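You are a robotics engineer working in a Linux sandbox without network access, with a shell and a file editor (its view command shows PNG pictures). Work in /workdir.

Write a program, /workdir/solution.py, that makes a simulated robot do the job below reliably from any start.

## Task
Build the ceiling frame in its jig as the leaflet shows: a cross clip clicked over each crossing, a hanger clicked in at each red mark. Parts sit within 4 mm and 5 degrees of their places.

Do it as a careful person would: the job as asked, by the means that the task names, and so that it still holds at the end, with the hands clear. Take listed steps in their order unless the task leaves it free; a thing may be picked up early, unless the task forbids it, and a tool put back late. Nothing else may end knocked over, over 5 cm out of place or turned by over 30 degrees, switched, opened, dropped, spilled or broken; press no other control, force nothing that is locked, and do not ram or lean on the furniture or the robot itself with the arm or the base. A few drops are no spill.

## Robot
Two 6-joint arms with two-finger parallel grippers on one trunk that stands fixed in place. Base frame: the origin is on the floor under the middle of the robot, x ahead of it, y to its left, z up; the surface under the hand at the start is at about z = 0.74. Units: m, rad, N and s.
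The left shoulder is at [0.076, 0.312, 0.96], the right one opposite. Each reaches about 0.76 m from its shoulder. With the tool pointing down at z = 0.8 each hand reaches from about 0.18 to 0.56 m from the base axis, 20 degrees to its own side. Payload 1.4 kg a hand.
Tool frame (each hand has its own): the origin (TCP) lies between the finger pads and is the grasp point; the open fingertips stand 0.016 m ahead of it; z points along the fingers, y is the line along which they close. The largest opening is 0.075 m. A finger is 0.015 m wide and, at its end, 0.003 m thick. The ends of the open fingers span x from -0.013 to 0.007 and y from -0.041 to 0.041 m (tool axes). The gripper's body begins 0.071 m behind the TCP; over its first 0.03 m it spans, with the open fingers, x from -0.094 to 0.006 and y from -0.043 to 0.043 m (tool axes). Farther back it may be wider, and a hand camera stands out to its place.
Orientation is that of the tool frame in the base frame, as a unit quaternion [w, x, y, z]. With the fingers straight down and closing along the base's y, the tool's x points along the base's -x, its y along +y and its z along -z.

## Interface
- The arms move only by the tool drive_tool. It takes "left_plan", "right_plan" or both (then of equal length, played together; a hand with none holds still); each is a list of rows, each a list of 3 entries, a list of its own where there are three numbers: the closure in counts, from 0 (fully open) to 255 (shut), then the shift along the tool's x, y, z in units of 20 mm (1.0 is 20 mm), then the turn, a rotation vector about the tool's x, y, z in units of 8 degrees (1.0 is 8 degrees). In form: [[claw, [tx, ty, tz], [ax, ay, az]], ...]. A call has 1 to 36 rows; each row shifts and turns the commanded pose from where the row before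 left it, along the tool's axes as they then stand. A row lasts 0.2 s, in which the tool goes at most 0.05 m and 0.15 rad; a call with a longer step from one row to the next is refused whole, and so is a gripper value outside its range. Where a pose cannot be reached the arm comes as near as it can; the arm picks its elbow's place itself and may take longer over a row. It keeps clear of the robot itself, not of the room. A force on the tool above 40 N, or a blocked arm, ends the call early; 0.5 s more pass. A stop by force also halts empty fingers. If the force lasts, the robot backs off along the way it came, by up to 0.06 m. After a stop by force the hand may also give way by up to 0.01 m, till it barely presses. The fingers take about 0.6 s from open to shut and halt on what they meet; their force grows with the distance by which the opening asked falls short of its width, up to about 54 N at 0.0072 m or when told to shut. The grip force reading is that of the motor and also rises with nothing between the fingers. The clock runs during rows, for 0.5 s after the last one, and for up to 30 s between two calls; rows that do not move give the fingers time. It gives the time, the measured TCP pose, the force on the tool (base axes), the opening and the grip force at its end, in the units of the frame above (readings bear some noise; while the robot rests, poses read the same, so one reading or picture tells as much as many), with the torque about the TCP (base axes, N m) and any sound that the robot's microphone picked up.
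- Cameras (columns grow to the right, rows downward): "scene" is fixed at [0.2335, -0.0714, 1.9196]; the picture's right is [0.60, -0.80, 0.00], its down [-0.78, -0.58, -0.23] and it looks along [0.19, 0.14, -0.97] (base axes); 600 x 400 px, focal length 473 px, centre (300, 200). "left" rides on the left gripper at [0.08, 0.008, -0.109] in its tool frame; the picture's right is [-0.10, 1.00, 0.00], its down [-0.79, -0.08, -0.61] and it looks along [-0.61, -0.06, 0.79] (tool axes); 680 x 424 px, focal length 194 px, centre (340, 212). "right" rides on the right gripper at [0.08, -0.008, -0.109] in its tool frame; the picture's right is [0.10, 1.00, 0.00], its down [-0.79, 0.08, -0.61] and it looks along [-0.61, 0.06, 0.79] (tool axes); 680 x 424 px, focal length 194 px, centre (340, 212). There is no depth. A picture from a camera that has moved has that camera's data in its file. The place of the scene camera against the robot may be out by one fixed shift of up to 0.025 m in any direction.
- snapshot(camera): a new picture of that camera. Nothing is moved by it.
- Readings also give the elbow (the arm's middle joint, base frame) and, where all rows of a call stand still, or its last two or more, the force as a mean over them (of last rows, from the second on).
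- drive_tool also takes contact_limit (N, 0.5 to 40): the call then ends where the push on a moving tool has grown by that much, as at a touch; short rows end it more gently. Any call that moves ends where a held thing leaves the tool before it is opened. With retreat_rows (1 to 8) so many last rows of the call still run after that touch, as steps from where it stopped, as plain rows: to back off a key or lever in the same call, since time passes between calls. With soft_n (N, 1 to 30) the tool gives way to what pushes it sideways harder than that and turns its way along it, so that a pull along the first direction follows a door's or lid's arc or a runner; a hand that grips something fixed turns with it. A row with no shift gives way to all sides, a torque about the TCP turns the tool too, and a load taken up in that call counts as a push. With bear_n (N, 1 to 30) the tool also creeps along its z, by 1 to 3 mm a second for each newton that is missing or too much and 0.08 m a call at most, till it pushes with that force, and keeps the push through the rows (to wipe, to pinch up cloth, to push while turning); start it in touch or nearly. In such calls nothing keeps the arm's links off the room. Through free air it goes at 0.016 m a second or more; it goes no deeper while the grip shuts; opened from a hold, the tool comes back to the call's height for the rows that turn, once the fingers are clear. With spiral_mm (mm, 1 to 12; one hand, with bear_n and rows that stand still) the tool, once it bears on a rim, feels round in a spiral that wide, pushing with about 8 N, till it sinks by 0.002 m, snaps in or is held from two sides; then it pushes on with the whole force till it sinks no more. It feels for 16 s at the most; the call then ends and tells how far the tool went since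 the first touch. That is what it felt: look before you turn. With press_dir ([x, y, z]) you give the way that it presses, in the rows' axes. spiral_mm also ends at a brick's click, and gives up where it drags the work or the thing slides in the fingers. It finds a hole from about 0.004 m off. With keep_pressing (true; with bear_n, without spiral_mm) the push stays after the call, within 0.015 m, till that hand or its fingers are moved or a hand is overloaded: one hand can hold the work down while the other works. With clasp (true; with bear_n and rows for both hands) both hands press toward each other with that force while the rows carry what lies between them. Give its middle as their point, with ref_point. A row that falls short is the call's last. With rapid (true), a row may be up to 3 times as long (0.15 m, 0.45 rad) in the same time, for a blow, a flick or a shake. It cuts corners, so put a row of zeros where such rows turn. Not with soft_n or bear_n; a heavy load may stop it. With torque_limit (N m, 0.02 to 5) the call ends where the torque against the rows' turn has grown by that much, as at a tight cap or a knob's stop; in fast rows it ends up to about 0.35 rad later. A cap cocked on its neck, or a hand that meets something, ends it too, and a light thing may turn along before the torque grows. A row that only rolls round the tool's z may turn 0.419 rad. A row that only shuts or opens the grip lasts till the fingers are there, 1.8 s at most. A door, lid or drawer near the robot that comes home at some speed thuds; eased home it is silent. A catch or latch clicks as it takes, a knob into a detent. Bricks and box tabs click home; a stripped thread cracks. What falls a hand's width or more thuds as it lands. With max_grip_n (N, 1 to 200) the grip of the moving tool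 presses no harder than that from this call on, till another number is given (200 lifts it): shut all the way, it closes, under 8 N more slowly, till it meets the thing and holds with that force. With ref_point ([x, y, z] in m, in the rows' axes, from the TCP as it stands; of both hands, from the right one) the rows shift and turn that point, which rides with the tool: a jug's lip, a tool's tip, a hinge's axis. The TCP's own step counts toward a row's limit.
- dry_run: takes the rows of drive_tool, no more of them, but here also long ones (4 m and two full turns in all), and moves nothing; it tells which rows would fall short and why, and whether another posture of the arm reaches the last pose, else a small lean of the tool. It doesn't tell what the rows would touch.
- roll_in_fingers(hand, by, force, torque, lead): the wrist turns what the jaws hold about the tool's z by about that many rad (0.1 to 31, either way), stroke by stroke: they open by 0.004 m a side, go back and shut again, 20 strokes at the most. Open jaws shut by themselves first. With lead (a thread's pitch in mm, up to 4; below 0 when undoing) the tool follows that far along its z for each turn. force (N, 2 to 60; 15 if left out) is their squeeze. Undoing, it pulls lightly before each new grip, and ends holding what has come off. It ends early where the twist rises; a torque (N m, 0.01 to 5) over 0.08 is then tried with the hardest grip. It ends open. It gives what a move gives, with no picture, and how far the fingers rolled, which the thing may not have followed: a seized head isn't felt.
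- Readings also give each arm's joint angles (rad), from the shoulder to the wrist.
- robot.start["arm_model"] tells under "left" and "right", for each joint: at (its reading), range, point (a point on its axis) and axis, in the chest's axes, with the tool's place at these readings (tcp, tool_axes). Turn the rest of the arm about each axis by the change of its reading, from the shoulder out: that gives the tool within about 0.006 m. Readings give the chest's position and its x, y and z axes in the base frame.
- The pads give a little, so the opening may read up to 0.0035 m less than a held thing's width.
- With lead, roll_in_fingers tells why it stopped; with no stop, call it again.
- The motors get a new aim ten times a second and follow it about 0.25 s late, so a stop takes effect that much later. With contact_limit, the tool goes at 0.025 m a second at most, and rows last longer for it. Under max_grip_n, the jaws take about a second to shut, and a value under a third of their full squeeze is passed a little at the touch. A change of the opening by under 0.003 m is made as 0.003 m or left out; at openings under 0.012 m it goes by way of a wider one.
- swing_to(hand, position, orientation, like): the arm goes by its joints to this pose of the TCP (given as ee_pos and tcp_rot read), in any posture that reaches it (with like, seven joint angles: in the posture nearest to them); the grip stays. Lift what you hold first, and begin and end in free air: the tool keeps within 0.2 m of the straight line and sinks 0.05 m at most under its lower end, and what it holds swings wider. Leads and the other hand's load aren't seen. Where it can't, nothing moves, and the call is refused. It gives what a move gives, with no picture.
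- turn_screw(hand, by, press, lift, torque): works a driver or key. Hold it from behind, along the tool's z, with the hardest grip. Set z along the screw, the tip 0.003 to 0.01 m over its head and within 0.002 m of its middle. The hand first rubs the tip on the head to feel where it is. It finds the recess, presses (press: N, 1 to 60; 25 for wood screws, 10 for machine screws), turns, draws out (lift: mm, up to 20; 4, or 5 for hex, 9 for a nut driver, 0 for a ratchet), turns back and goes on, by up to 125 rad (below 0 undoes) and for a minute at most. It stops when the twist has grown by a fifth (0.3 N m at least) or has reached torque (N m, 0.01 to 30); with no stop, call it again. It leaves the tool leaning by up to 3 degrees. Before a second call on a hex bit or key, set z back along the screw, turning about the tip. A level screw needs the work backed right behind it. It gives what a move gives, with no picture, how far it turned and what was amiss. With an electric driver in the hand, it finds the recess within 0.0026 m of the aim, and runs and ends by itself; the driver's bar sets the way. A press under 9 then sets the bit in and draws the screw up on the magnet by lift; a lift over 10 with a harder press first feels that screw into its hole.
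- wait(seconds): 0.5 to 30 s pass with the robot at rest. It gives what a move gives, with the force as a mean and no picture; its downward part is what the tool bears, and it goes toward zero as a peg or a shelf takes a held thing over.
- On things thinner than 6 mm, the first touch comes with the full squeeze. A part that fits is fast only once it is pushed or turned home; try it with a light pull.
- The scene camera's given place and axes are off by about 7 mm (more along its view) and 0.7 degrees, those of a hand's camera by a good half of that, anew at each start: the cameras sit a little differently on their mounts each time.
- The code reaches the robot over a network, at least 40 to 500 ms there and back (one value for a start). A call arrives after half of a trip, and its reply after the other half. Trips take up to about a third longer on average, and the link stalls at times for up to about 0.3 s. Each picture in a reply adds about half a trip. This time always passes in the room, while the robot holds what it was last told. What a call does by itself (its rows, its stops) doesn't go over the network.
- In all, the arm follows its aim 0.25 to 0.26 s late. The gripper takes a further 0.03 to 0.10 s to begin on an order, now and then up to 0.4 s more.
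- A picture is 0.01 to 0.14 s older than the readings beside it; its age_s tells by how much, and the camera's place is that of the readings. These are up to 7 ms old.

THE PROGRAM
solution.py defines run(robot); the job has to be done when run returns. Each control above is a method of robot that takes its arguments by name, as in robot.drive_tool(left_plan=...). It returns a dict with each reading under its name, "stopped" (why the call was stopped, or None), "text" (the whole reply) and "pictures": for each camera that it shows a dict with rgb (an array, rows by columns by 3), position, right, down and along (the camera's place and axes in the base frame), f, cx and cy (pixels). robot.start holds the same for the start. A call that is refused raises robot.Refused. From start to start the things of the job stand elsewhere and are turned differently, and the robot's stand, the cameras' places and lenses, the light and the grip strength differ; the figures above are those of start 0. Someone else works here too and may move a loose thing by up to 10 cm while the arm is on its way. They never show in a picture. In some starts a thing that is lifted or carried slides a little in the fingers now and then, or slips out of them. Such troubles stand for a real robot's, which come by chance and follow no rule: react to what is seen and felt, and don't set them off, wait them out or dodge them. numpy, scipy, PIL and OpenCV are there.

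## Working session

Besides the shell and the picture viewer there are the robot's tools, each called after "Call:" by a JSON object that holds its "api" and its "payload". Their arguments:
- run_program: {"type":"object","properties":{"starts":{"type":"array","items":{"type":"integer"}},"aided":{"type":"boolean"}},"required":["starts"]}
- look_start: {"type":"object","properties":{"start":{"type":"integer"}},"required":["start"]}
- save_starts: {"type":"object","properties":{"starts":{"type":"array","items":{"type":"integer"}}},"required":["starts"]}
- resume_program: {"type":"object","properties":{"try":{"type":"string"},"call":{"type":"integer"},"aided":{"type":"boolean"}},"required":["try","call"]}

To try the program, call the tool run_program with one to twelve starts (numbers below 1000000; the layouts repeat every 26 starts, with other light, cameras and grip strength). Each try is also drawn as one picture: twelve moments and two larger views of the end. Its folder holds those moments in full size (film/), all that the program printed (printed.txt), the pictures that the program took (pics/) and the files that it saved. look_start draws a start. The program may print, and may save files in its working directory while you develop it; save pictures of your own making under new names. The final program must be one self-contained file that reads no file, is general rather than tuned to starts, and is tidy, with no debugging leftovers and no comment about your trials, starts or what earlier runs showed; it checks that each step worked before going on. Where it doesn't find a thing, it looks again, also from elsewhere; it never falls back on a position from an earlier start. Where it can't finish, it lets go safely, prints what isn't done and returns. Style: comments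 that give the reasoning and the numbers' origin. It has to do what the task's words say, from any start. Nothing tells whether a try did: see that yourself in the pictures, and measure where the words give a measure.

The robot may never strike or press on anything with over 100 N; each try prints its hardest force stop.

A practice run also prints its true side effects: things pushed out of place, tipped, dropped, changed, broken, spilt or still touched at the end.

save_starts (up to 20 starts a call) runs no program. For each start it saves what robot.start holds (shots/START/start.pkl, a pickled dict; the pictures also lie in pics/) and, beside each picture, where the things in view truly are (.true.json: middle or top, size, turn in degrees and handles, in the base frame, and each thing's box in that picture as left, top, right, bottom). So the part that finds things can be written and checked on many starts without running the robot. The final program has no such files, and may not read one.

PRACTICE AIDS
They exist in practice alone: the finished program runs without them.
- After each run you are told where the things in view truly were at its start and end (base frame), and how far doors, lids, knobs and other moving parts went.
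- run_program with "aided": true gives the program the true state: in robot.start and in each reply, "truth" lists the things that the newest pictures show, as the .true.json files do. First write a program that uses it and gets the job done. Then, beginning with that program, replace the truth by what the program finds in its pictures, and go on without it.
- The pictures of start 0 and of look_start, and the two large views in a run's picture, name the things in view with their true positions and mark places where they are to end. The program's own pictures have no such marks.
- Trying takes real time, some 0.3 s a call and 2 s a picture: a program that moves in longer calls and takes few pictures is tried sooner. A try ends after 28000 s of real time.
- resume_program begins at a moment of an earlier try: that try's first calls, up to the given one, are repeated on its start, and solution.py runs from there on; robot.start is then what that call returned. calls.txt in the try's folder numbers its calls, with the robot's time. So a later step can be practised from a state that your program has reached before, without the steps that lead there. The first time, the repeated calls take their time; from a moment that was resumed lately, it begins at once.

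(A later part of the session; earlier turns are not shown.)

```bash
cd /workdir && cat src/g_plan.py
```

```text
# ---------------------------------------------------------------------------------------------
# Which hand takes which part how, and where it is set down in between if it needs a new grip.
# ---------------------------------------------------------------------------------------------

PAD = np.array([-1, 0, 7.5]) * MM  # the spot of the pads that is laid on a part, 8 mm from the tip
FINGERTIP = np.array([0, 0, 15.5]) * MM
LIFT = 35 * MM                     # a part is first lifted straight up by this much
REGRIP = 1.5                       # cost of setting a part down, against that of awkward grips
TWINS = pose(R=about(2, [0, math.pi]))   # every part looks the same after half a turn
SIDES = np.r_[np.eye(3), -np.eye(3)]


def backed(tools, distance):
    """Tool poses drawn back along the fingers."""
    return tools @ pose(-np.multiply.outer(distance, UP))


def lean(tools):
    return np.arccos(np.clip(-tools[..., 2, 2], -1, 1))


def grips_around(size, axis, spot, cost, askew=0):
    """Grips across the x or y axis of a piece of this size, from all round a spot (mm); askew
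    turns them about z. A grip is the tool's axes, the pads' spot, the width and a cost."""
    width = size[axis] * math.cos(askew * DEG) + min(size[1 - axis], 25) * abs(math.sin(askew * DEG))
    return [(about(2, askew * DEG) @ about(axis, turn * DEG) @ tool_axes(yaw), spot, width, cost)
            for yaw in ((90, -90), (0, 180))[axis] for turn in np.arange(0, 360, 15 if askew else 7.5)]


def grips_from_afar(size, uprights):
    """Grips for a block of this size (mm, from z = 0 up) that lies at the end of the arm's reach,
    with one of the given axes up. There the hand must lean far and point away from its shoulder,
    so it takes the block askew and near the top, with the tips 8 mm past the near corners."""
    grips = []
    for up, ahead in [(up, ahead) for up in uprights for ahead in SIDES if not up @ ahead]:
        frame = np.c_[ahead, np.cross(up, ahead), up]
        length, width, height = size @ np.abs(frame)
        for askew in np.array([-42, -28, -14, 0, 14, 28, 42]) * DEG:
            axes, cos, sin = frame @ about(2, askew), math.cos(askew), abs(math.sin(askew))
            corner = (length * cos - width * sin) / 2
            spot = UP * size[2] / 2 + axes @ (1 - corner, 0, height / 2 - 2.5)
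            grips += [(axes @ tool_axes(0, pitch), spot, width * cos + length * sin, 1 + 2 * sin)
                      for pitch in (35, 45, 53, 60) if corner > 0]
    return grips


class Kind:
    """A sort of part: its shape, the ways to hold it and the ways it can lie on a flat top."""

    def __init__(self, shape, faces, firm, loose, rests, steepest, rims, snaps):
        """faces: the pairs of faces that it is gripped by, as axis, width and middle (mm). The firm
        grips are fit for seating the part; the loose ones, on edges or askew, serve only to fetch
        it. steepest: the tool's largest lean at the seat. rims: see Job.pass_rim."""
        self.shape, self.steepest, self.rims, self.snaps = shape, steepest * DEG, rims, snaps
        self.faces = [(axis, width * MM, middle * MM) for axis, width, middle in faces]
        self.rests = []
        for turn in np.multiply(rests, DEG):
            T = pose(-rot(turn) @ shape.middle, rot(turn))
            self.rests.append(raised(T, -carry(T, shape.points)[:, 2].min()))
        R, spots, widths, costs = map(np.array, zip(*firm, *loose))
        grasps, widths = pose(spots * MM - R @ PAD, R), widths * MM             # tool in part frame
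        own = [(shape, np.eye(4))]
        hand = hand_balls(grasps, widths + 8 * MM)
        over_table = np.array([[room(carry(rest @ turn, hand), HAND_RADII, [], floor=0) > 1.5 * MM
                                for rest in self.rests] for turn in TWINS])
        keep = (room(hand, HAND_RADII, own, floor=-1) > 1.5 * MM) & over_table.any((0, 1))
        self.grasps, self.widths, self.costs = grasps[keep], widths[keep], costs[keep]
        self.firm, self.on_rest = np.nonzero(keep)[0] < len(firm), over_table[0][:, keep]
        # How far the hand must draw back until even the shut fingers would be clear of the part.
        ways = np.arange(10, 100, 5) * MM
        touch = [room(hand_balls(backed(self.grasps, way), 0), HAND_RADII, own, floor=-1) < 2 * MM for way in ways]
        self.depths = (ways[:, None] * touch).max(0) + 5 * MM

    def unlike(self, grasp):
        """How much each grasp differs from this one: 1 for 30 mm or 25 degrees."""
        return norm(gap(self.grasps, grasp) / np.repeat([30 * MM, 25 * DEG], 3))

    def squared(self, grasp, opening):
        """The pads draw a part square and into their middle. The opening, which reads 0.8 mm
        small, shows whether they have, and which faces they hold."""
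        axis, width, middle = min(self.faces, key=lambda face: abs(face[1] - 0.8 * MM - opening))
        if abs(width - 0.8 * MM - opening) > max(1.3 * MM, 0.06 * width) or abs(grasp[axis, 1]) < 0.5:
            return grasp
        turn = np.cross(grasp[:3, 1], np.eye(3)[axis] * math.copysign(1, grasp[axis, 1]))
        R = rot(turn / np.sinc(math.asin(min(1, norm(turn))) / math.pi)) @ grasp[:3, :3]
        spot = carry(grasp, PAD[None])[0]
        spot[axis] = middle
        return pose(spot - R @ PAD, R)

    def lying(self, T):
        """The pose T made to lie squarely on the table or the jig's plate, if it does so within 5 mm."""
        shape = self.shape
        for rest in [rest @ turn for rest in self.rests for turn in TWINS]:
            tilt = np.cross(T[:3, :3] @ rest[2, :3], UP)
            level = nudge(T @ pose(shape.middle), np.r_[0, 0, 0, tilt]) @ pose(-shape.middle)
            for top in (TABLE, TABLE + PLATE * MM):
                level = raised(level, top - carry(level, shape.points)[:, 2].min())
                if level[2, :3] @ rest[2, :3] > 0.999 and norm(carry(level - T, shape.points)).max() < 5 * MM:
                    return level
        return None


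class Rim:
    """A narrow place on a part's way in: its height over the seat, how far off-centre the part
    comes down in x and y, how much lower its leading edge is then held (all in mm), how far it
    is twisted (degrees) and how hard it is pushed over (N)."""

    def __init__(self, height, reach, dip, twist, push):
        self.height, self.reach, self.dip = height * MM, np.multiply(reach, MM), np.multiply(dip, MM)
        self.twist, self.push = twist * DEG, push


def channel_kind(shape):
    size = (2 * shape.hi[0] / MM, 47)
    grips = [grip for x in range(-100, 101, 20) for grip in grips_around(size, 1, (x, 0, 11.5), (x / 70) ** 2)]
    return Kind(shape, [(1, 47, 0)], grips, [], [(0, 0, 0)], 45, [Rim(10, (3, 3), (4, 3), 1.2, 0.7)], snaps=False)


def clip_kind():
    """A clip goes on over the long channel's lips first, and then between those of the short one."""
    size = np.array([52, 36, 28.6])
    firm = [(0, (0, 0, 21), 0), *[(0, (0, y, z), 1) for y, z in ((9, 15), (-9, 15), (0, 9))]]
    loose = [(1, (0, 0, 26.5), 0.3), *[(1, (x, 0, z), 1) for x in (-23, 23) for z in (8, 16)],
             *[(axis, (0, 0, z), 0.8, askew) for axis, z in ((0, 21), (1, 26.5)) for askew in (-15, 15)]]
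    firm, loose = ([grip for spec in specs for grip in grips_around(size, *spec)] for specs in (firm, loose))
    return Kind(CLIP, [(0, 52, 0), (1, 36, 0), (2, 28.6, 14.3)], firm, loose + grips_from_afar(size, SIDES),
                [(0, 0, 0), (90, 0, 0), (0, 90, 0), (180, 0, 0)], 35,
                [Rim(27.7, (2.5, 0), (-5, 0), 2.5, 3), Rim(9.7, (0, 2.5), (0, 2.5), 1.5, 1.5)], snaps=True)


def hanger_kind():
    """A hanger is seated by its stem. Lying, it rests on the edge of its foot and on the stem's
    end. It goes in between the lips first, and then between the two tabs on the channel's floor."""
    firm = [(axis, (o * axis, o * (1 - axis), z), abs(o) / 30 + (z - 55) ** 2 / 4000)
            for axis in (0, 1) for o in (-3, 0, 3) for z in (45, 60, 75, 90)]
    loose = [(axis, (o * axis, o * (1 - axis), z), 0.5 + abs(askew) / 40, askew)
             for axis in (0, 1) for o in (-3, 3) for z in (38, 65) for askew in (-35, -20, 20, 35)]
    firm, loose = ([grip for spec in specs for grip in grips_around((15, 12), *spec)] for specs in (firm, loose))
    by_foot = grips_from_afar(np.array([32, 36, 21]), SIDES[[0, 1, 3, 4]])
    return Kind(HANGER, [(0, 15, 0), (1, 12, 0), (0, 32, 0), (1, 36, 0), (2, 21, 10.5)], firm, loose + by_foot,
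                [(0, 0, 0), (0, 96, 0), (98, 0, 0)], 25,
                [Rim(16.7, (0, 2.5), (0, 3), 2.5, 1.5), Rim(5, (2.5, 0), (2, 0), 0.5, 0.7)], snaps=True)


SHORTS, LONGS, CLIPS, HANGERS = channel_kind(SHORT), channel_kind(LONG), clip_kind(), hanger_kind()
# Only its ends tell where along a short channel the fingers are. The gripper's body hides the far
# one; the one under the camera is in the picture if it is less than 0.1 m from the fingers.
SHORTS.costs += 1.5 * (SHORT.hi[0] - SHORTS.grasps[:, 0, 3] * np.sign(SHORTS.grasps[:, 0, 0]) > 0.09)


class Part:
    def __init__(self, kind, T):
        self.kind = kind
        self.seat = None          # the seat that it has been put in
        self.tried = np.zeros((2, len(kind.grasps)))   # by arm: extra cost of grasps like those used before
        self.lay(T)

    def lay(self, T):
        """Takes T as the pose, made level if the part lies on a flat top."""
        level = None if self.seat is not None else self.kind.lying(T)
        self.pose, self.level = (T, False) if level is None else (level, True)

    @property
    def body(self):
        return self.kind.shape, self.pose

    @property
    def middle(self):
        return carry(self.pose, self.kind.shape.middle[None])[0]


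def strain(arm, tools, reserve=1.0):
    """How awkward tool poses are for an arm; infinite if it can't take them."""
    q = arm.backward(tools)
    cost = (lean(tools) / (60 * DEG)) ** 2 + 4 * np.maximum(1.1 - q[..., 2], 0) ** 2
    cost += np.maximum(np.abs(q[..., 5]) - 1.5, 0) + np.maximum(np.abs(q[..., 3:5]).max(-1) - 1.1, 0)
    return np.where(within_limits(q, reserve) & (lean(tools) < 91 * DEG), cost, np.inf)


def hold_costs(arm, tools, widths, depths, bodies, reserve=1.0, margin=1.5 * MM):
    """The same, given that the open hand must fit in, draw back and lift among these bodies.
    With a reserve under 1 it may come nearer to the joints' limits."""
    cost = strain(arm, tools, reserve)
    widths, depths = np.broadcast_to(widths, cost.shape), np.broadcast_to(depths, cost.shape)
    for stop in (tools, raised(tools, LIFT), backed(tools, depths / 2), backed(tools, depths + 10 * MM)):
        ok = np.isfinite(cost)
        if ok.any():
            q = arm.backward(stop[ok])
            free = hand_room(arm, q, widths[ok] + 8 * MM, bodies)
            fits = within_limits(q, reserve / 2) & (free > margin)
            cost[ok] += np.where(fits, np.maximum(1 - free / (3.5 * MM), 0) * 0.3, np.inf)
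    return cost


def seat_costs(arm, kind, seats, grasps, widths, depths, bodies, reserve=1.0, margin=1.5 * MM):
    """For each grasp, the cost of the best seat and that seat's pose."""
    poses = np.array([S @ turn for S in seats for turn in TWINS])
    slant = lean(poses[:, None] @ grasps)
    cost = np.full(slant.shape, np.inf)
    for k, S in enumerate(poses):
        ok = slant[k] < kind.steepest + (1 - reserve) * 10 * DEG
        cost[k, ok] = hold_costs(arm, S @ grasps[ok], widths[ok], depths[ok], bodies, reserve, margin)
    # Working a part in tilts it, which takes the wrist up to 25 mm farther out: the elbow must allow that.
    elbow = arm.backward(poses[:, None] @ grasps)[..., 2]
    cost += 0.7 * (slant / kind.steepest) ** 2 + 8 * np.maximum(1.1 - elbow, 0) ** 2
    return cost.min(0), poses[cost.argmin(0)]


class Plan:
    """The cheapest way to get one part of a kind into one of some seats.

    Every grasp of every arm has a cost to go: that of seating the part with it, or of setting
    the part down somewhere and going on from there with a new grasp, up to four times."""

    def __init__(self, arms, jig, kind, seats, bodies):
        self.arms, self.jig, self.kind, self.seats, self.bodies = arms, jig, kind, seats, bodies
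        self.finish = np.array([seat_costs(arm, kind, seats, kind.grasps, kind.widths, kind.depths, bodies)[0]
                                for arm in arms]) + np.where(kind.firm, 0, np.inf)
        self.places = None

    def picks(self, T, bodies, *limits):
        """Per arm and grasp, the cost of taking a part that lies at T."""
        kind = self.kind
        return np.array([hold_costs(arm, T @ kind.grasps, kind.widths, kind.depths, bodies, *limits)
                         for arm in self.arms])

    def find_places(self):
        """Draws free places on the table and on the jig's plate. Until a place comes into
        question, its costs leave out the neighbours and have a flat surcharge instead."""
        kind, count = self.kind, 4000
        rest = RNG.integers(1 - len(kind.rests), len(kind.rests), count).clip(0)
        # The table's near edge lies 0.17 m before the jig's middle.
        xy = RNG.uniform((-0.13, -0.5), (0.25, 0.5), (count, 2))
        z = (np.abs(xy) < JIG.hi[:2]).all(1) * PLATE * MM
        yaws = RNG.uniform(0, 2 * math.pi, count)
        places = self.jig @ pose(np.c_[xy, z], about(2, yaws)) @ np.array(kind.rests)[rest]
        P = carry(places, kind.shape.sparse(60))
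        free = room(P, 0, [(RAILS if shape is JIG else shape, T) for shape, T in self.bodies], floor=-1)
        ok = np.nonzero((free > 15 * MM) & (carry(inv(self.jig), P)[..., 0].min(1) > -0.15))[0][:700]
        self.places, self.tops, self.checked = places[ok], TABLE + z[ok], np.zeros(len(ok), bool)
        self.tolls = REGRIP + 0.5 * (1 - free[ok] / 0.04)
        self.holds = np.full((len(ok), *self.finish.shape), np.inf, np.float32)
        for k, usable in enumerate(kind.on_rest[rest[ok]]):
            self.holds[k][:, usable] = [strain(arm, self.places[k] @ kind.grasps[usable]) + 0.3 for arm in self.arms]

    def solve(self, first):
        """first(to_go, onward) gives a cost and the place where its way first stops, if it does.
        The places on that way are checked, until the best way has only checked ones."""
        if self.places is None:
            self.find_places()
        for turn in range(101):
            if turn == 100:       # enough: make do with the places that are checked
                self.holds[~self.checked], self.checked[:] = np.inf, True
            to_go = self.finish + self.kind.costs
            for _ in range(4):
                onward = (self.holds + to_go.astype(np.float32)).min((1, 2)) + self.tolls
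                via = self.holds + onward[:, None, None].astype(np.float32)
                to_go = np.minimum(self.finish, via.min(0)) + self.kind.costs
            result, k = first(to_go, onward, via)
            for _ in range(4):
                if k is None or not self.checked[k]:
                    break
                arm, grasp = np.unravel_index((self.holds[k] + to_go).argmin(), to_go.shape)
                k = self.next_place(via, arm, grasp)
            if k is None or self.checked[k]:
                return result
            self.holds[k] = np.maximum(self.holds[k] - 0.3, self.picks(self.places[k], self.bodies))
            self.checked[k] = True

    def next_place(self, via, arm, grasp):
        k = via[:, arm, grasp].argmin()
        return k if via[k, arm, grasp] < self.finish[arm, grasp] else None

    def choose(self, parts, bodies_without, *limits):
        """The part to take next, with the indices of the arm and the grasp; None if there is none.
        The limits are those of hold_costs."""
        starts = np.array([self.picks(part.pose, bodies_without(part), *limits) + part.tried for part in parts])
        if np.isinf(starts).all():
            return None

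        def first(to_go, onward=None, via=None):
            total = starts + to_go
            part, arm, grasp = np.unravel_index(total.argmin(), total.shape)
            if np.isinf(total.min()):
                return None, None
            return (parts[part], arm, grasp), None if via is None else self.next_place(via, arm, grasp)

        direct = self.finish + self.kind.costs
        return first(direct)[0] if (starts + direct).min() < REGRIP + 1 else self.solve(first)

    def destination(self, arm, grasp, index, may_seat=True):
        """Where a part goes that is held much as with the kind's grasp of this index: its pose
        there, and whether that is a seat. None if there is no such place."""
        kind, one = self.kind, slice(index, index + 1)
        (cost,), (seat,) = seat_costs(arm, kind, self.seats, grasp[None], kind.widths[one], kind.depths[one],
                                      self.bodies, 0.6, 0.3 * MM)
        cost += 0 if may_seat and kind.firm[index] else np.inf
        if cost < REGRIP + 1:
            return seat, True
        if self.places is None:
            self.find_places()
        # If the part has slid so that the fingers stand out under it, it is let go from that much higher.
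        places = np.concatenate([self.places @ turn for turn in TWINS])
        tips = (carry(places @ grasp, on_fingers(FINGER_BALLS[:, :3], kind.widths[index] + 8 * MM))[..., 2]
                - HAND_RADII[:-len(BODY_BALLS)]).min(1)
        fall = np.maximum(np.tile(self.tops, 2) + 1.5 * MM - tips, 0)
        places[:, 2, 3] += fall
        puts = hold_costs(arm, places @ grasp, kind.widths[one], kind.depths[one], self.bodies, 0.7, 0)
        puts += fall / (2 * MM)

        def first(to_go, onward, via):
            total = puts + np.tile(np.minimum(onward, 30), 2)   # a dead end is still better than none
            k = total.argmin()
            if total[k] < cost:
                return (places[k], False), k % len(onward)
            return (seat, True) if np.isfinite(cost) else None, None

        return self.solve(first)

    def pulls(self, part, bodies):
        """Free ways in which a part can be drawn over the table, and how bad a place each ends in."""
        pulls = about(2, RNG.uniform(0, 2 * math.pi, 200))[..., 0] * RNG.uniform(0.03, 0.16, (200, 1))
        P = carry(part.pose, self.kind.shape.sparse(60))
        free = np.min([room(P + share * pulls[:, None], 0, bodies, floor=-1) for share in np.linspace(0.2, 1, 9)], 0)
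        ends = part.middle + np.r_[[(0, 0, 0)], pulls]
        far = np.min([norm((ends - arm.true_foot)[:, :2]) for arm in self.arms], 0)
        ok = (free > 5 * MM) & (far[1:] < max(0.6, far[0] - 0.015)) & (ends[1:, 0] > min(0.32, ends[0, 0]))
        stuck = [np.isinf(self.picks(pose(pull) @ part.pose, bodies)).all() for pull in pulls[ok]]
        return pulls[ok], (30 * np.maximum(far[1:] - 0.55, 0) - free / 0.04)[ok] + np.multiply(stuck, 3)

    def rake(self, part, bodies):
        """For a part that no grasp takes: an arm, the pose in which its shut fingertips press on
        the part, and a pull. The shut hand can lie over on its side, and so reaches farther."""
        P = carry(part.pose, self.kind.shape.points)
        spots = on_top(part.body, P[RNG.integers(len(P), size=(200, 2))].mean(1))
        spots = spots[spots[:, 2] > TABLE]
        beside = [on_top(part.body, spots + 5 * MM * side)[:, 2] for side in SIDES[[0, 1, 3, 4]]]
        on_edge = np.min(beside, 0) < spots[:, 2] - 2.5 * MM
        # The table's friction is about 0.95: the push comes down that much times its height ahead
        # of the fingers. If that is outside the part's footprint, it tips over instead of sliding.
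        around = about(2, np.arange(0, 360, 15) * DEG)[..., 0].T
        footprint = (P[P[:, 2] < P[:, 2].min() + 3 * MM] @ around).max(0)
        leads = 0.95 * (spots[:, 2:] - P[:, 2].min())
        pulls, worth = self.pulls(part, bodies)
        best = (np.inf, None)
        for arm in self.arms:
            k, tools, costs = presses(arm, part, spots, bodies)
            for pull, cost in zip(pulls, worth) if len(k) else ():
                overhang = ((spots + leads * pull / norm(pull)) @ around - footprint).max(1)
                cost = cost + costs + (3 * on_edge + 10 * np.clip(overhang / (6 * MM) + 0.5, 0, 1))[k]
                for share in (0.5, 1):
                    cost += hold_costs(arm, pose(share * pull) @ tools, -8 * MM, 10 * MM, bodies, 0.4, 0) / 4
                if cost.min() < best[0]:
                    best = (cost.min(), (arm, tools[cost.argmin()], pull))
        return best[1]


def on_top(body, points):
    """Where these points meet a body, or else the table, if they come straight down."""
    plumb = points[:, None] * (1, 1, 0) + np.outer(np.linspace(TABLE + 0.15, TABLE, 301), UP)
    met = body[0].distance(carry(inv(body[1]), plumb)) < 0.5 * MM
    met[:, -1] = True
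    return plumb[np.arange(len(points)), met.argmax(1)]


def presses(arm, part, spots, bodies):
    """Some poses in which the shut fingertips touch a part at one of these spots: the index of
    the spot, the tool's pose and a cost for each."""
    count, (x, y, _) = 20000, part.middle - arm.true_foot
    R = tool_axes(RNG.normal(math.atan2(y, x) / DEG, 25, count), 75 * np.sqrt(RNG.random(count)))
    R = R @ about(2, RNG.uniform(-110, 110, count) * DEG)
    tips = carry(pose(R=R), on_fingers(FINGER_BALLS[FINGER_BALLS[:, 2] > 5, :3], 0)) - 1.5 * MM * UP
    k = RNG.integers(len(spots), size=count)
    tools = pose(spots[k] - tips[np.arange(count), tips[..., 2].argmin(1)], R)
    ok = np.nonzero(np.isfinite(strain(arm, tools, 0.4)))[0][:3000]
    ok = ok[room(hand_balls(raised(tools[ok], 2 * MM), 0), HAND_RADII, [part.body], floor=-1) > 0]
    costs = hold_costs(arm, tools[ok], -8 * MM, 10 * MM, bodies, 0.4, 0)
    fit = np.nonzero(np.isfinite(costs))[0][:300]
    return k[ok[fit]], tools[ok[fit]], costs[fit]


def seat_at(x, y, z, yaw):
    return pose(np.array([x, y, z]) * MM, about(2, yaw * DEG))


# The leaflet's steps 2 to 6, with the seats in the jig's frame. The far hangers go in first:
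# standing, they would be in the hand's way.
STEPS = [(SHORTS, [seat_at(0, y, PLATE, 0) for y in (-PITCH, 0, PITCH)]),
         (LONGS, [seat_at(x, 0, PLATE + 18, 90) for x in (-GAUGE, GAUGE)]),
         *[(CLIPS, [seat_at(x, y, PLATE + 36 - 27.7, 0) for y in (-PITCH, 0, PITCH)]) for x in (-GAUGE, GAUGE)],
         *[(HANGERS, [seat_at(x, y, PLATE + 19.3, 90) for y in (-MARK, MARK)]) for x in (GAUGE, -GAUGE)]]
```

```bash
cd /workdir && sed -n 1,300p src/h_job.py
```

```text
# ---------------------------------------------------------------------------------------------
# The job
# ---------------------------------------------------------------------------------------------

# The rows of Job.pass_rim: share of the reach, depth under the rim (mm), shares of the dip and of
# the twist, push downward (N) and share of the push sideways.
SWEEP = np.array([
    (-1, -4, 1, 0, 0, 0), (-1, -1, 1, 0, 0, 0), (-1, 2, 1, 0, 1, 0), (-1, 3, 1, 0, 1.5, 0), (-1, 3, 1, 0, 1.5, 0),
    (-0.5, 3, 1, 0.5, 1.5, 0.3), (0, 3, 1, 1, 1.5, 0.6), (0.3, 3, 1, 0, 1.5, 1), (0.5, 3, 1, -1, 1.5, 1),
    (0.5, 4, 1, -1, 1.5, 1), (0.5, 4, 0.8, 0, 2, 1), (0.5, 4, 0.6, 1, 2, 1), (0.5, 5, 0.5, 1, 2, 1),
    (0.3, 5, 0.4, 0, 2, 1), (0.3, 5, 0.3, -1, 2, 1), (0.3, 5, 0.2, -1, 2, 0.8), (0, 6, 0.1, 0, 2, 0.6),
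    (0, 6, 0, 0.7, 2, 0.3), (0, 6, 0, 0.7, 2, 0), (0, 6, 0, -0.4, 2, 0), (0, 6, 0, 0, 2, 0), (0, 6, 0, 0, 2, 0)])
# Where each hand looks from at first: azimuth from its shoulder (outward is positive), reach,
# height, lean and turn of the tool. The first views show the jig, the others the table around it.
SURVEY = [(-40, 0.30, 0.93, 0, 0), (-40, 0.34, 0.90, 0, -60), (-45, 0.44, 0.90, 15, 25), (-20, 0.48, 0.92, 20, 0),
          (5, 0.47, 0.92, 14, 30), (-15, 0.45, 0.92, 0, 90), (5, 0.36, 0.92, 0, 90), (30, 0.40, 0.92, 0, 70),
          (40, 0.34, 0.92, 0, 20), (-15, 0.25, 0.93, 0, 85), (-5, 0.25, 0.95, 0, 0)]
FAR_VIEWS = [(-25, 0.58, 0.9, 40, 0), (-10, 0.58, 0.9, 40, 0), (10, 0.58, 0.9, 40, 0)]   # once the leaflet is known
STOCK = {LONGS: 2, SHORTS: 3, CLIPS: 6, HANGERS: 4}   # long ones first: a short one looks like half of one
THERE, GONE = 0.6, 0.45           # scores of a fit over which a part is there, and under which it is not
EMPTY = 4 * MM                    # fingers that are less open than this hold nothing


class Lost(Trouble):
    """A part is not where it was."""

    def __init__(self, part):
        super().__init__(f"a {part.kind.shape.name} is not where it was")
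        self.part = part


def misfit(shape, T, seat):
    """How far the worst lower corner of a part is from its place in a seat: sideways, and in height."""
    corners = shape.lo * [(1, 1, 1), (-1, 1, 1), (1, -1, 1), (-1, -1, 1)]
    off = min((carry(T - seat @ turn, corners) for turn in TWINS), key=lambda d: norm(d).sum())
    return norm(off[:, :2]).max(), np.abs(off[:, 2]).max()


class Job:
    def __init__(self, robot):
        self.link = Link(robot)
        self.arms = [Arm(self.link, hand) for hand in ("left", "right")]
        self.arm = self.arms[0]   # the arm at work; the other one is parked
        self.jig = self.leaflet = None
        self.surveys = 0
        self.parts = []
        self.held = None          # the part in the hand
        self.grasp = None         # the tool's pose in that part's frame
        self.grip = None          # the index of the kind's grasp that is most like it
        self.doubt_frame = False  # whether a part has failed to go in since the frame was inspected

    def bodies(self, *without):
        """All that the hands must keep clear of. The frame is fixed by the first sight of the
        jig, which may be out by 25 mm, so the trunk is placed by the shoulders."""
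        left, right = (arm.true_foot for arm in self.arms)
        trunk = pose((left + right) / 2, about(2, math.atan2(*(left - right)[:2] * (-1, 1))))
        fixed = [(TRUNK, trunk), (JIG, self.jig), (LEAFLET, self.leaflet)]
        return [b for b in fixed if b[1] is not None] + [p.body for p in self.parts if p not in without]

    # -- moving about --

    def use(self, arm):
        if arm is not self.arm:
            self.park()
        self.arm = arm

    def park(self):
        self.travel(pose((0.22, 0.5 * self.arm.side, 0.97), tool_axes(50 * self.arm.side)))

    def travel(self, goal, run_up=False):
        """Takes the hand, with what it holds, to a tool pose."""
        arm = self.arm
        load = None if self.held is None else carry(inv(self.grasp), self.held.kind.shape.points[::4])
        if norm(gap(goal, arm.tool)[:3]) > 0.1:
            arm.trim = np.eye(4)
        path = find_route(arm, arm.backward(goal), self.bodies(self.held), load)
        if path is None:
            raise Trouble("no free way for the hand")
        arm.follow(path, run_up=run_up)

    # -- seeing --

    def calibrate_camera(self):
        """The fingers' outline tells how the camera sits on its hand."""
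        arm = self.arm
        pic = Picture(self.link.snapshot(arm.hand), np.eye(4), arm.mount, arm.opening)
        doubt = levered(spread((2.5, 2.5, 4.5), 0.25, arm.mount[:3, :3]), -arm.mount[:3, 3])
        match = locate(pic, Fingers(arm.opening), np.eye(4), doubt, tries=4000)
        log("camera", arm.hand, round(match.score, 2), np.round((inv(match.pose) @ arm.mount)[:3, 3] / MM, 1))  #DEV
        if match.score > 0.75:
            arm.mount = inv(match.pose) @ arm.mount
        return match.score > 0.75

    def observe(self):
        """A picture. If it shows enough of the jig, that corrects its pose and the arm's model."""
        arm = self.arm
        pic = arm.look()
        if self.held is not None:
            self.held.pose = pic.tool @ inv(self.grasp)
        if arm.sightings:
            match = locate(pic, JIG, self.jig, pic.doubt(self.jig), [p.body for p in self.parts],
                           1000 if len(arm.sightings) > 3 else 6000)
        else:
            match = find_jig(pic)
        if match.score > (0.65 if arm.sightings else 0.7) and match.seen > 0.06 and match.odd < 8:
            if self.jig is None:
                self.jig = pose((*match.pose[:2, 3], TABLE), about(2, rotvec(match.pose[:3, :3])[2]))
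            pic.tool_doubt = levered(match.covariance, pic.tool[:3, 3] - match.pose[:3, 3])
            pic.tool = self.jig @ inv(match.pose) @ pic.tool
            arm.learn(pic.tool, pic.tool_doubt)
            pic.sighted = True
        return pic

    def sight_held(self, pic, mm, degrees):
        """Fits the held part. The pads fix it across them; along them it may be out by so many mm
        and degrees, or by much more if it has slid."""
        part = self.held
        if self.arm.opening < EMPTY:
            raise Lost(part)

        def fit(expected, mm, degrees):
            askew = 0.7 + degrees / 10 if part.kind.firm[self.grip] else 3 + degrees / 1.5
            doubt = spread((mm, 0.5 + mm / 20, mm), (askew, degrees, askew), pic.tool[:3, :3])
            doubt = levered(doubt, expected[:3, 3] - carry(pic.tool, PAD[None])[0]) + spread(0.1, 0.05)
            return locate(pic, part.kind.shape, expected, doubt, self.bodies(part), 1000 + 500 * round(mm))

        match, slid = (fit(pic.tool @ inv(self.grasp), *doubt) for doubt in ((mm, degrees), (10, 10)))
        if best_of([match, slid], (0, 0.015)) is slid:
            match = fit(slid.pose, 4, 5)
        if match.score > 0.55:
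            self.grasp = inv(match.pose) @ pic.tool
        part.pose = pic.tool @ inv(self.grasp)
        return match.score > 0.55

    def sight_part(self, pic, part, mm, degrees, anchor=False, lengthwise=0):
        """Fits a part that lies near its known pose. False if it shows to be gone, None if the
        picture doesn't tell. With anchor, the part's being level on the table corrects the hand's pose."""
        tilt, height = (0.3, 0.7) if part.level else (2, 1.5)
        doubt = pic.doubt(part.pose) + spread((mm, mm, height), (tilt, tilt, degrees))
        doubt += spread((lengthwise, 0, 0), 0, part.pose[:3, :3])
        match = locate(pic, part.kind.shape, part.pose, doubt, self.bodies(part), 300 + 200 * round(mm + lengthwise))
        if match.score < THERE or match.seen < 0.1:
            return False if match.score < GONE and match.seen > 0.2 else None
        part.lay(match.pose)
        if anchor:
            fix = part.pose @ inv(match.pose)
            self.arm.trim, pic.tool = fix @ self.arm.trim, fix @ pic.tool
        return True

    def look_at(self, point, count):
        """Pictures of a spot from 0.25 m, each from another side."""
        R = tool_axes(RNG.uniform(-180, 180, 400), RNG.uniform(0, 40, 400))
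        views = pose(point, R) @ pose((-0.035, 0, -0.14))
        costs = [hold_costs(arm, views, 0.12, 0, self.bodies()) + 0.3 * (arm is not self.arm) for arm in self.arms]
        k = int(np.argmin([np.sort(cost)[10] for cost in costs]))
        self.use(self.arms[k])
        self.arm.set_opening(0.075)
        pictures, cost = [], costs[k]
        while len(pictures) < count and np.isfinite(cost).any():
            view = views[cost.argmin()]
            self.travel(view)
            pictures.append(self.observe())
            cost += 2 * np.exp(-(norm(gap(views, view)[:, 3:]) / 0.7) ** 2)
        return pictures

    def tour(self, arm, again):
        """One hand's pictures of its half of the table."""
        self.use(arm)
        arm.set_opening(0.075)
        calibrated, taken = bool(arm.sightings) or self.calibrate_camera(), []
        for view in SURVEY + FAR_VIEWS * (self.leaflet is not None):
            azimuth, reach, height, pitch, turn = view + RNG.uniform(-1, 1, 5) * (10, 0.02, 0.01, 0, 20) * again
            p = arm.true_foot + about(2, azimuth * arm.side * DEG)[:, 0] * reach
            T = pose((p[0], p[1], height), tool_axes((azimuth + turn) * arm.side, pitch))
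            q = arm.backward(T[None])
            if within_limits(q, 0).all() and hand_room(arm, q, arm.opening, self.bodies())[0] > 0.01:
                self.travel(T)
                calibrated = calibrated or self.calibrate_camera()
                taken.append((arm.read_joints, self.observe()))
        for joints, pic in taken:
            if not pic.sighted:   # by now the arm's model is better than when this was taken
                pic.tool, pic.tool_doubt = arm.predict(joints)[0], arm.doubt(joints)
        return [pic for joints, pic in taken]

    def survey(self):
        """Looks the table over with both hands, drops the loose parts that are no longer where
        they were, and adds those that are missing. Each survey looks from other places."""
        again, self.surveys = self.surveys > 0, self.surveys + 1
        pictures = [pic for arm in self.arms[::-1] for pic in self.tour(arm, again)]
        if not all(arm.sightings for arm in self.arms):
            raise Trouble("the jig was not found")
        self.leaflet = find_leaflet(pictures, self.jig)
        for part in [part for part in self.parts if part.seat is None]:
            if verify(pictures, *part.body, self.bodies(part), not part.level).score < THERE:
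                self.parts.remove(part)
        # Parts are laid out on the table, and clips upright; only later may they have fallen.
        table, frame = (self.jig @ pose((0.155, 0, 0)), (0.325, 0.8)), (self.jig, (0.18, 0.25))
        for area, tipping in [(table, False)] + again * [(frame, True)]:
            for kind, count in STOCK.items():
                count -= sum(part.kind is kind for part in self.parts)
                rests = kind.rests[:1] if kind is CLIPS and not again else kind.rests
                found = count and search(pictures, kind.shape, rests, count, area, self.bodies(), tipping,
                                         least=0.72 if tipping else THERE)
                self.parts += [Part(kind, T) for T in found or ()]
        mark(self, "surveyed")  #DEV

    def find_again(self, part):
        """Searches for a part that was moved or has fallen: close by first, and then farther off."""
        self.parts.remove(part)
        spot, pictures = np.r_[part.middle[:2], TABLE], []
        for radius, offsets in ((0.05, [(0, 0)]), (0.13, []), (0.2, [(0, 0.13), (0, -0.13), (0.08, 0), (-0.08, 0)])):
            for offset in offsets:
                pictures += self.look_at(spot + (*offset, 0.02), 1 if pictures else 3)
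            found = search(pictures, part.kind.shape, part.kind.rests, 1, (pose(spot), (radius, radius)),
                           self.bodies(), tipping=True, least=0.74 if radius < 0.1 else 0.66)
            if found:
                if part.seat is not None and max(misfit(part.kind.shape, found[0], part.seat)) > 6 * MM:
                    part.seat = None
                part.lay(found[0])
                self.parts.append(part)
                mark(self, "found again")  #DEV
                return

    # -- handling --

    def best_opening(self, tool, width):
        """The opening that leaves most room between a part and its neighbours."""
        openings = np.minimum(width + np.array([24, 20, 16, 12, 8]) * MM, 0.075)
        q = np.tile(self.arm.backward(backed(tool, 3 * MM)), (len(openings), 1))
        return openings[np.argmax(np.round(hand_room(self.arm, q, openings, self.bodies()) / MM))]

    def check_around(self, part):
        """Looks at a part from close by, and at the loose parts around it. A channel that someone
        has moved along its length looks much the same, so it is searched for that way."""
        pic = self.observe()
        if not self.sight_part(pic, part, 5, 4, anchor=True, lengthwise=0 if part.kind.snaps else 25):
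            raise Lost(part)
        for other in self.parts:
            near = other.kind.shape.distance(carry(inv(other.pose), pic.tool[None, :3, 3]))[0] < 0.13
            if near and other is not part and other.seat is None and self.sight_part(pic, other, 2, 2) is False:
                raise Lost(other)

    def pick(self, part, grip):
        arm, kind = self.arm, part.kind
        grasp, width, depth = kind.grasps[grip], kind.widths[grip], kind.depths[grip]
        arm.set_opening(self.best_opening(part.pose @ grasp, width))
        self.travel(backed(part.pose @ grasp, depth + 25 * MM), run_up=True)
        self.check_around(part)
        if np.isinf(hold_costs(arm, (part.pose @ grasp)[None], width, depth, self.bodies(part), 0.2, -2 * MM)).all():
            raise Trouble("no room for the planned grip")
        arm.settle(backed(part.pose @ grasp, depth + 3 * MM), 1.5 * MM)
        if not self.sight_part(self.observe(), part, 1.5, 1.5, anchor=True):
            raise Lost(part)
        if norm(gap(backed(part.pose @ grasp, depth + 3 * MM), arm.tool)[:2]) > 1.5 * MM:
            arm.settle(backed(part.pose @ grasp, depth + 3 * MM), 1.5 * MM)
        arrived = arm.arrive(part.pose @ grasp) < 5 * MM
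        if arrived:
            arm.set_opening(0)
        if not arrived or not max(EMPTY, kind.firm[grip] * (width - 10 * MM)) < arm.opening < width + 4 * MM:
            log("   opening", arm.opening, width, arrived)  #DEV
            arm.set_opening(self.best_opening(arm.tool, width))
            arm.line(backed(arm.tool, depth + 15 * MM))
            raise Trouble(f"the fingers did not close on a {kind.shape.name}")
        self.held, self.grasp = part, kind.squared(inv(part.pose) @ arm.tool, arm.opening)
        self.grip = kind.unlike(self.grasp).argmin()
        self.link.snapped = False
        arm.line(raised(arm.tool, LIFT))
        self.sight_held(self.observe(), 2, 3)

    def release(self):
        arm, part = self.arm, self.held
        part.pose = arm.tool @ inv(self.grasp)
        opening, self.held = self.best_opening(arm.tool, arm.opening), None
        arm.set_opening(opening)
        arm.line(backed(arm.tool, part.kind.depths[self.grip] + 20 * MM))

    def work(self, place, moves, forces):
        """Takes the held part through poses near a place (nudges in that place's axes), one in each
        row, and pushes it with these forces."""
        arm = self.arm
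        aims = arm.bearing(place @ nudge(np.eye(4), moves) @ self.grasp, inv(self.grasp)[:3, 3], forces)
        arm.play(np.r_[arm.paced(aims[:1], 0.008 + 0.0005 * norm(forces[0])), aims[1:]])

    def press(self, place, force):
        """Under a hard push the robot may give up its aim unasked. The force then reads far too low."""
        self.work(place, np.zeros((1, 6)), [-force * UP])
        if force >= 15 and self.arm.reading("force")[2] < force / 2:
            self.arm.aim = self.arm.read_joints

    def put_down(self, place):
        arm, part, grasp = self.arm, self.held, self.grasp
        self.travel(raised(place @ grasp, 20 * MM), run_up=True)
        self.sight_held(self.observe(), 3, 4)
        if not within_limits(arm.backward(place @ self.grasp), 0) or (place @ (grasp - self.grasp))[2, 3] > 5 * MM:
            raise Trouble(f"a {part.kind.shape.name} has slid in the fingers")
        arm.settle(raised(place @ self.grasp, 8 * MM), 2 * MM, 1)
        self.press(place, 1.5)
        self.press(arm.tool @ inv(self.grasp), 0)
```

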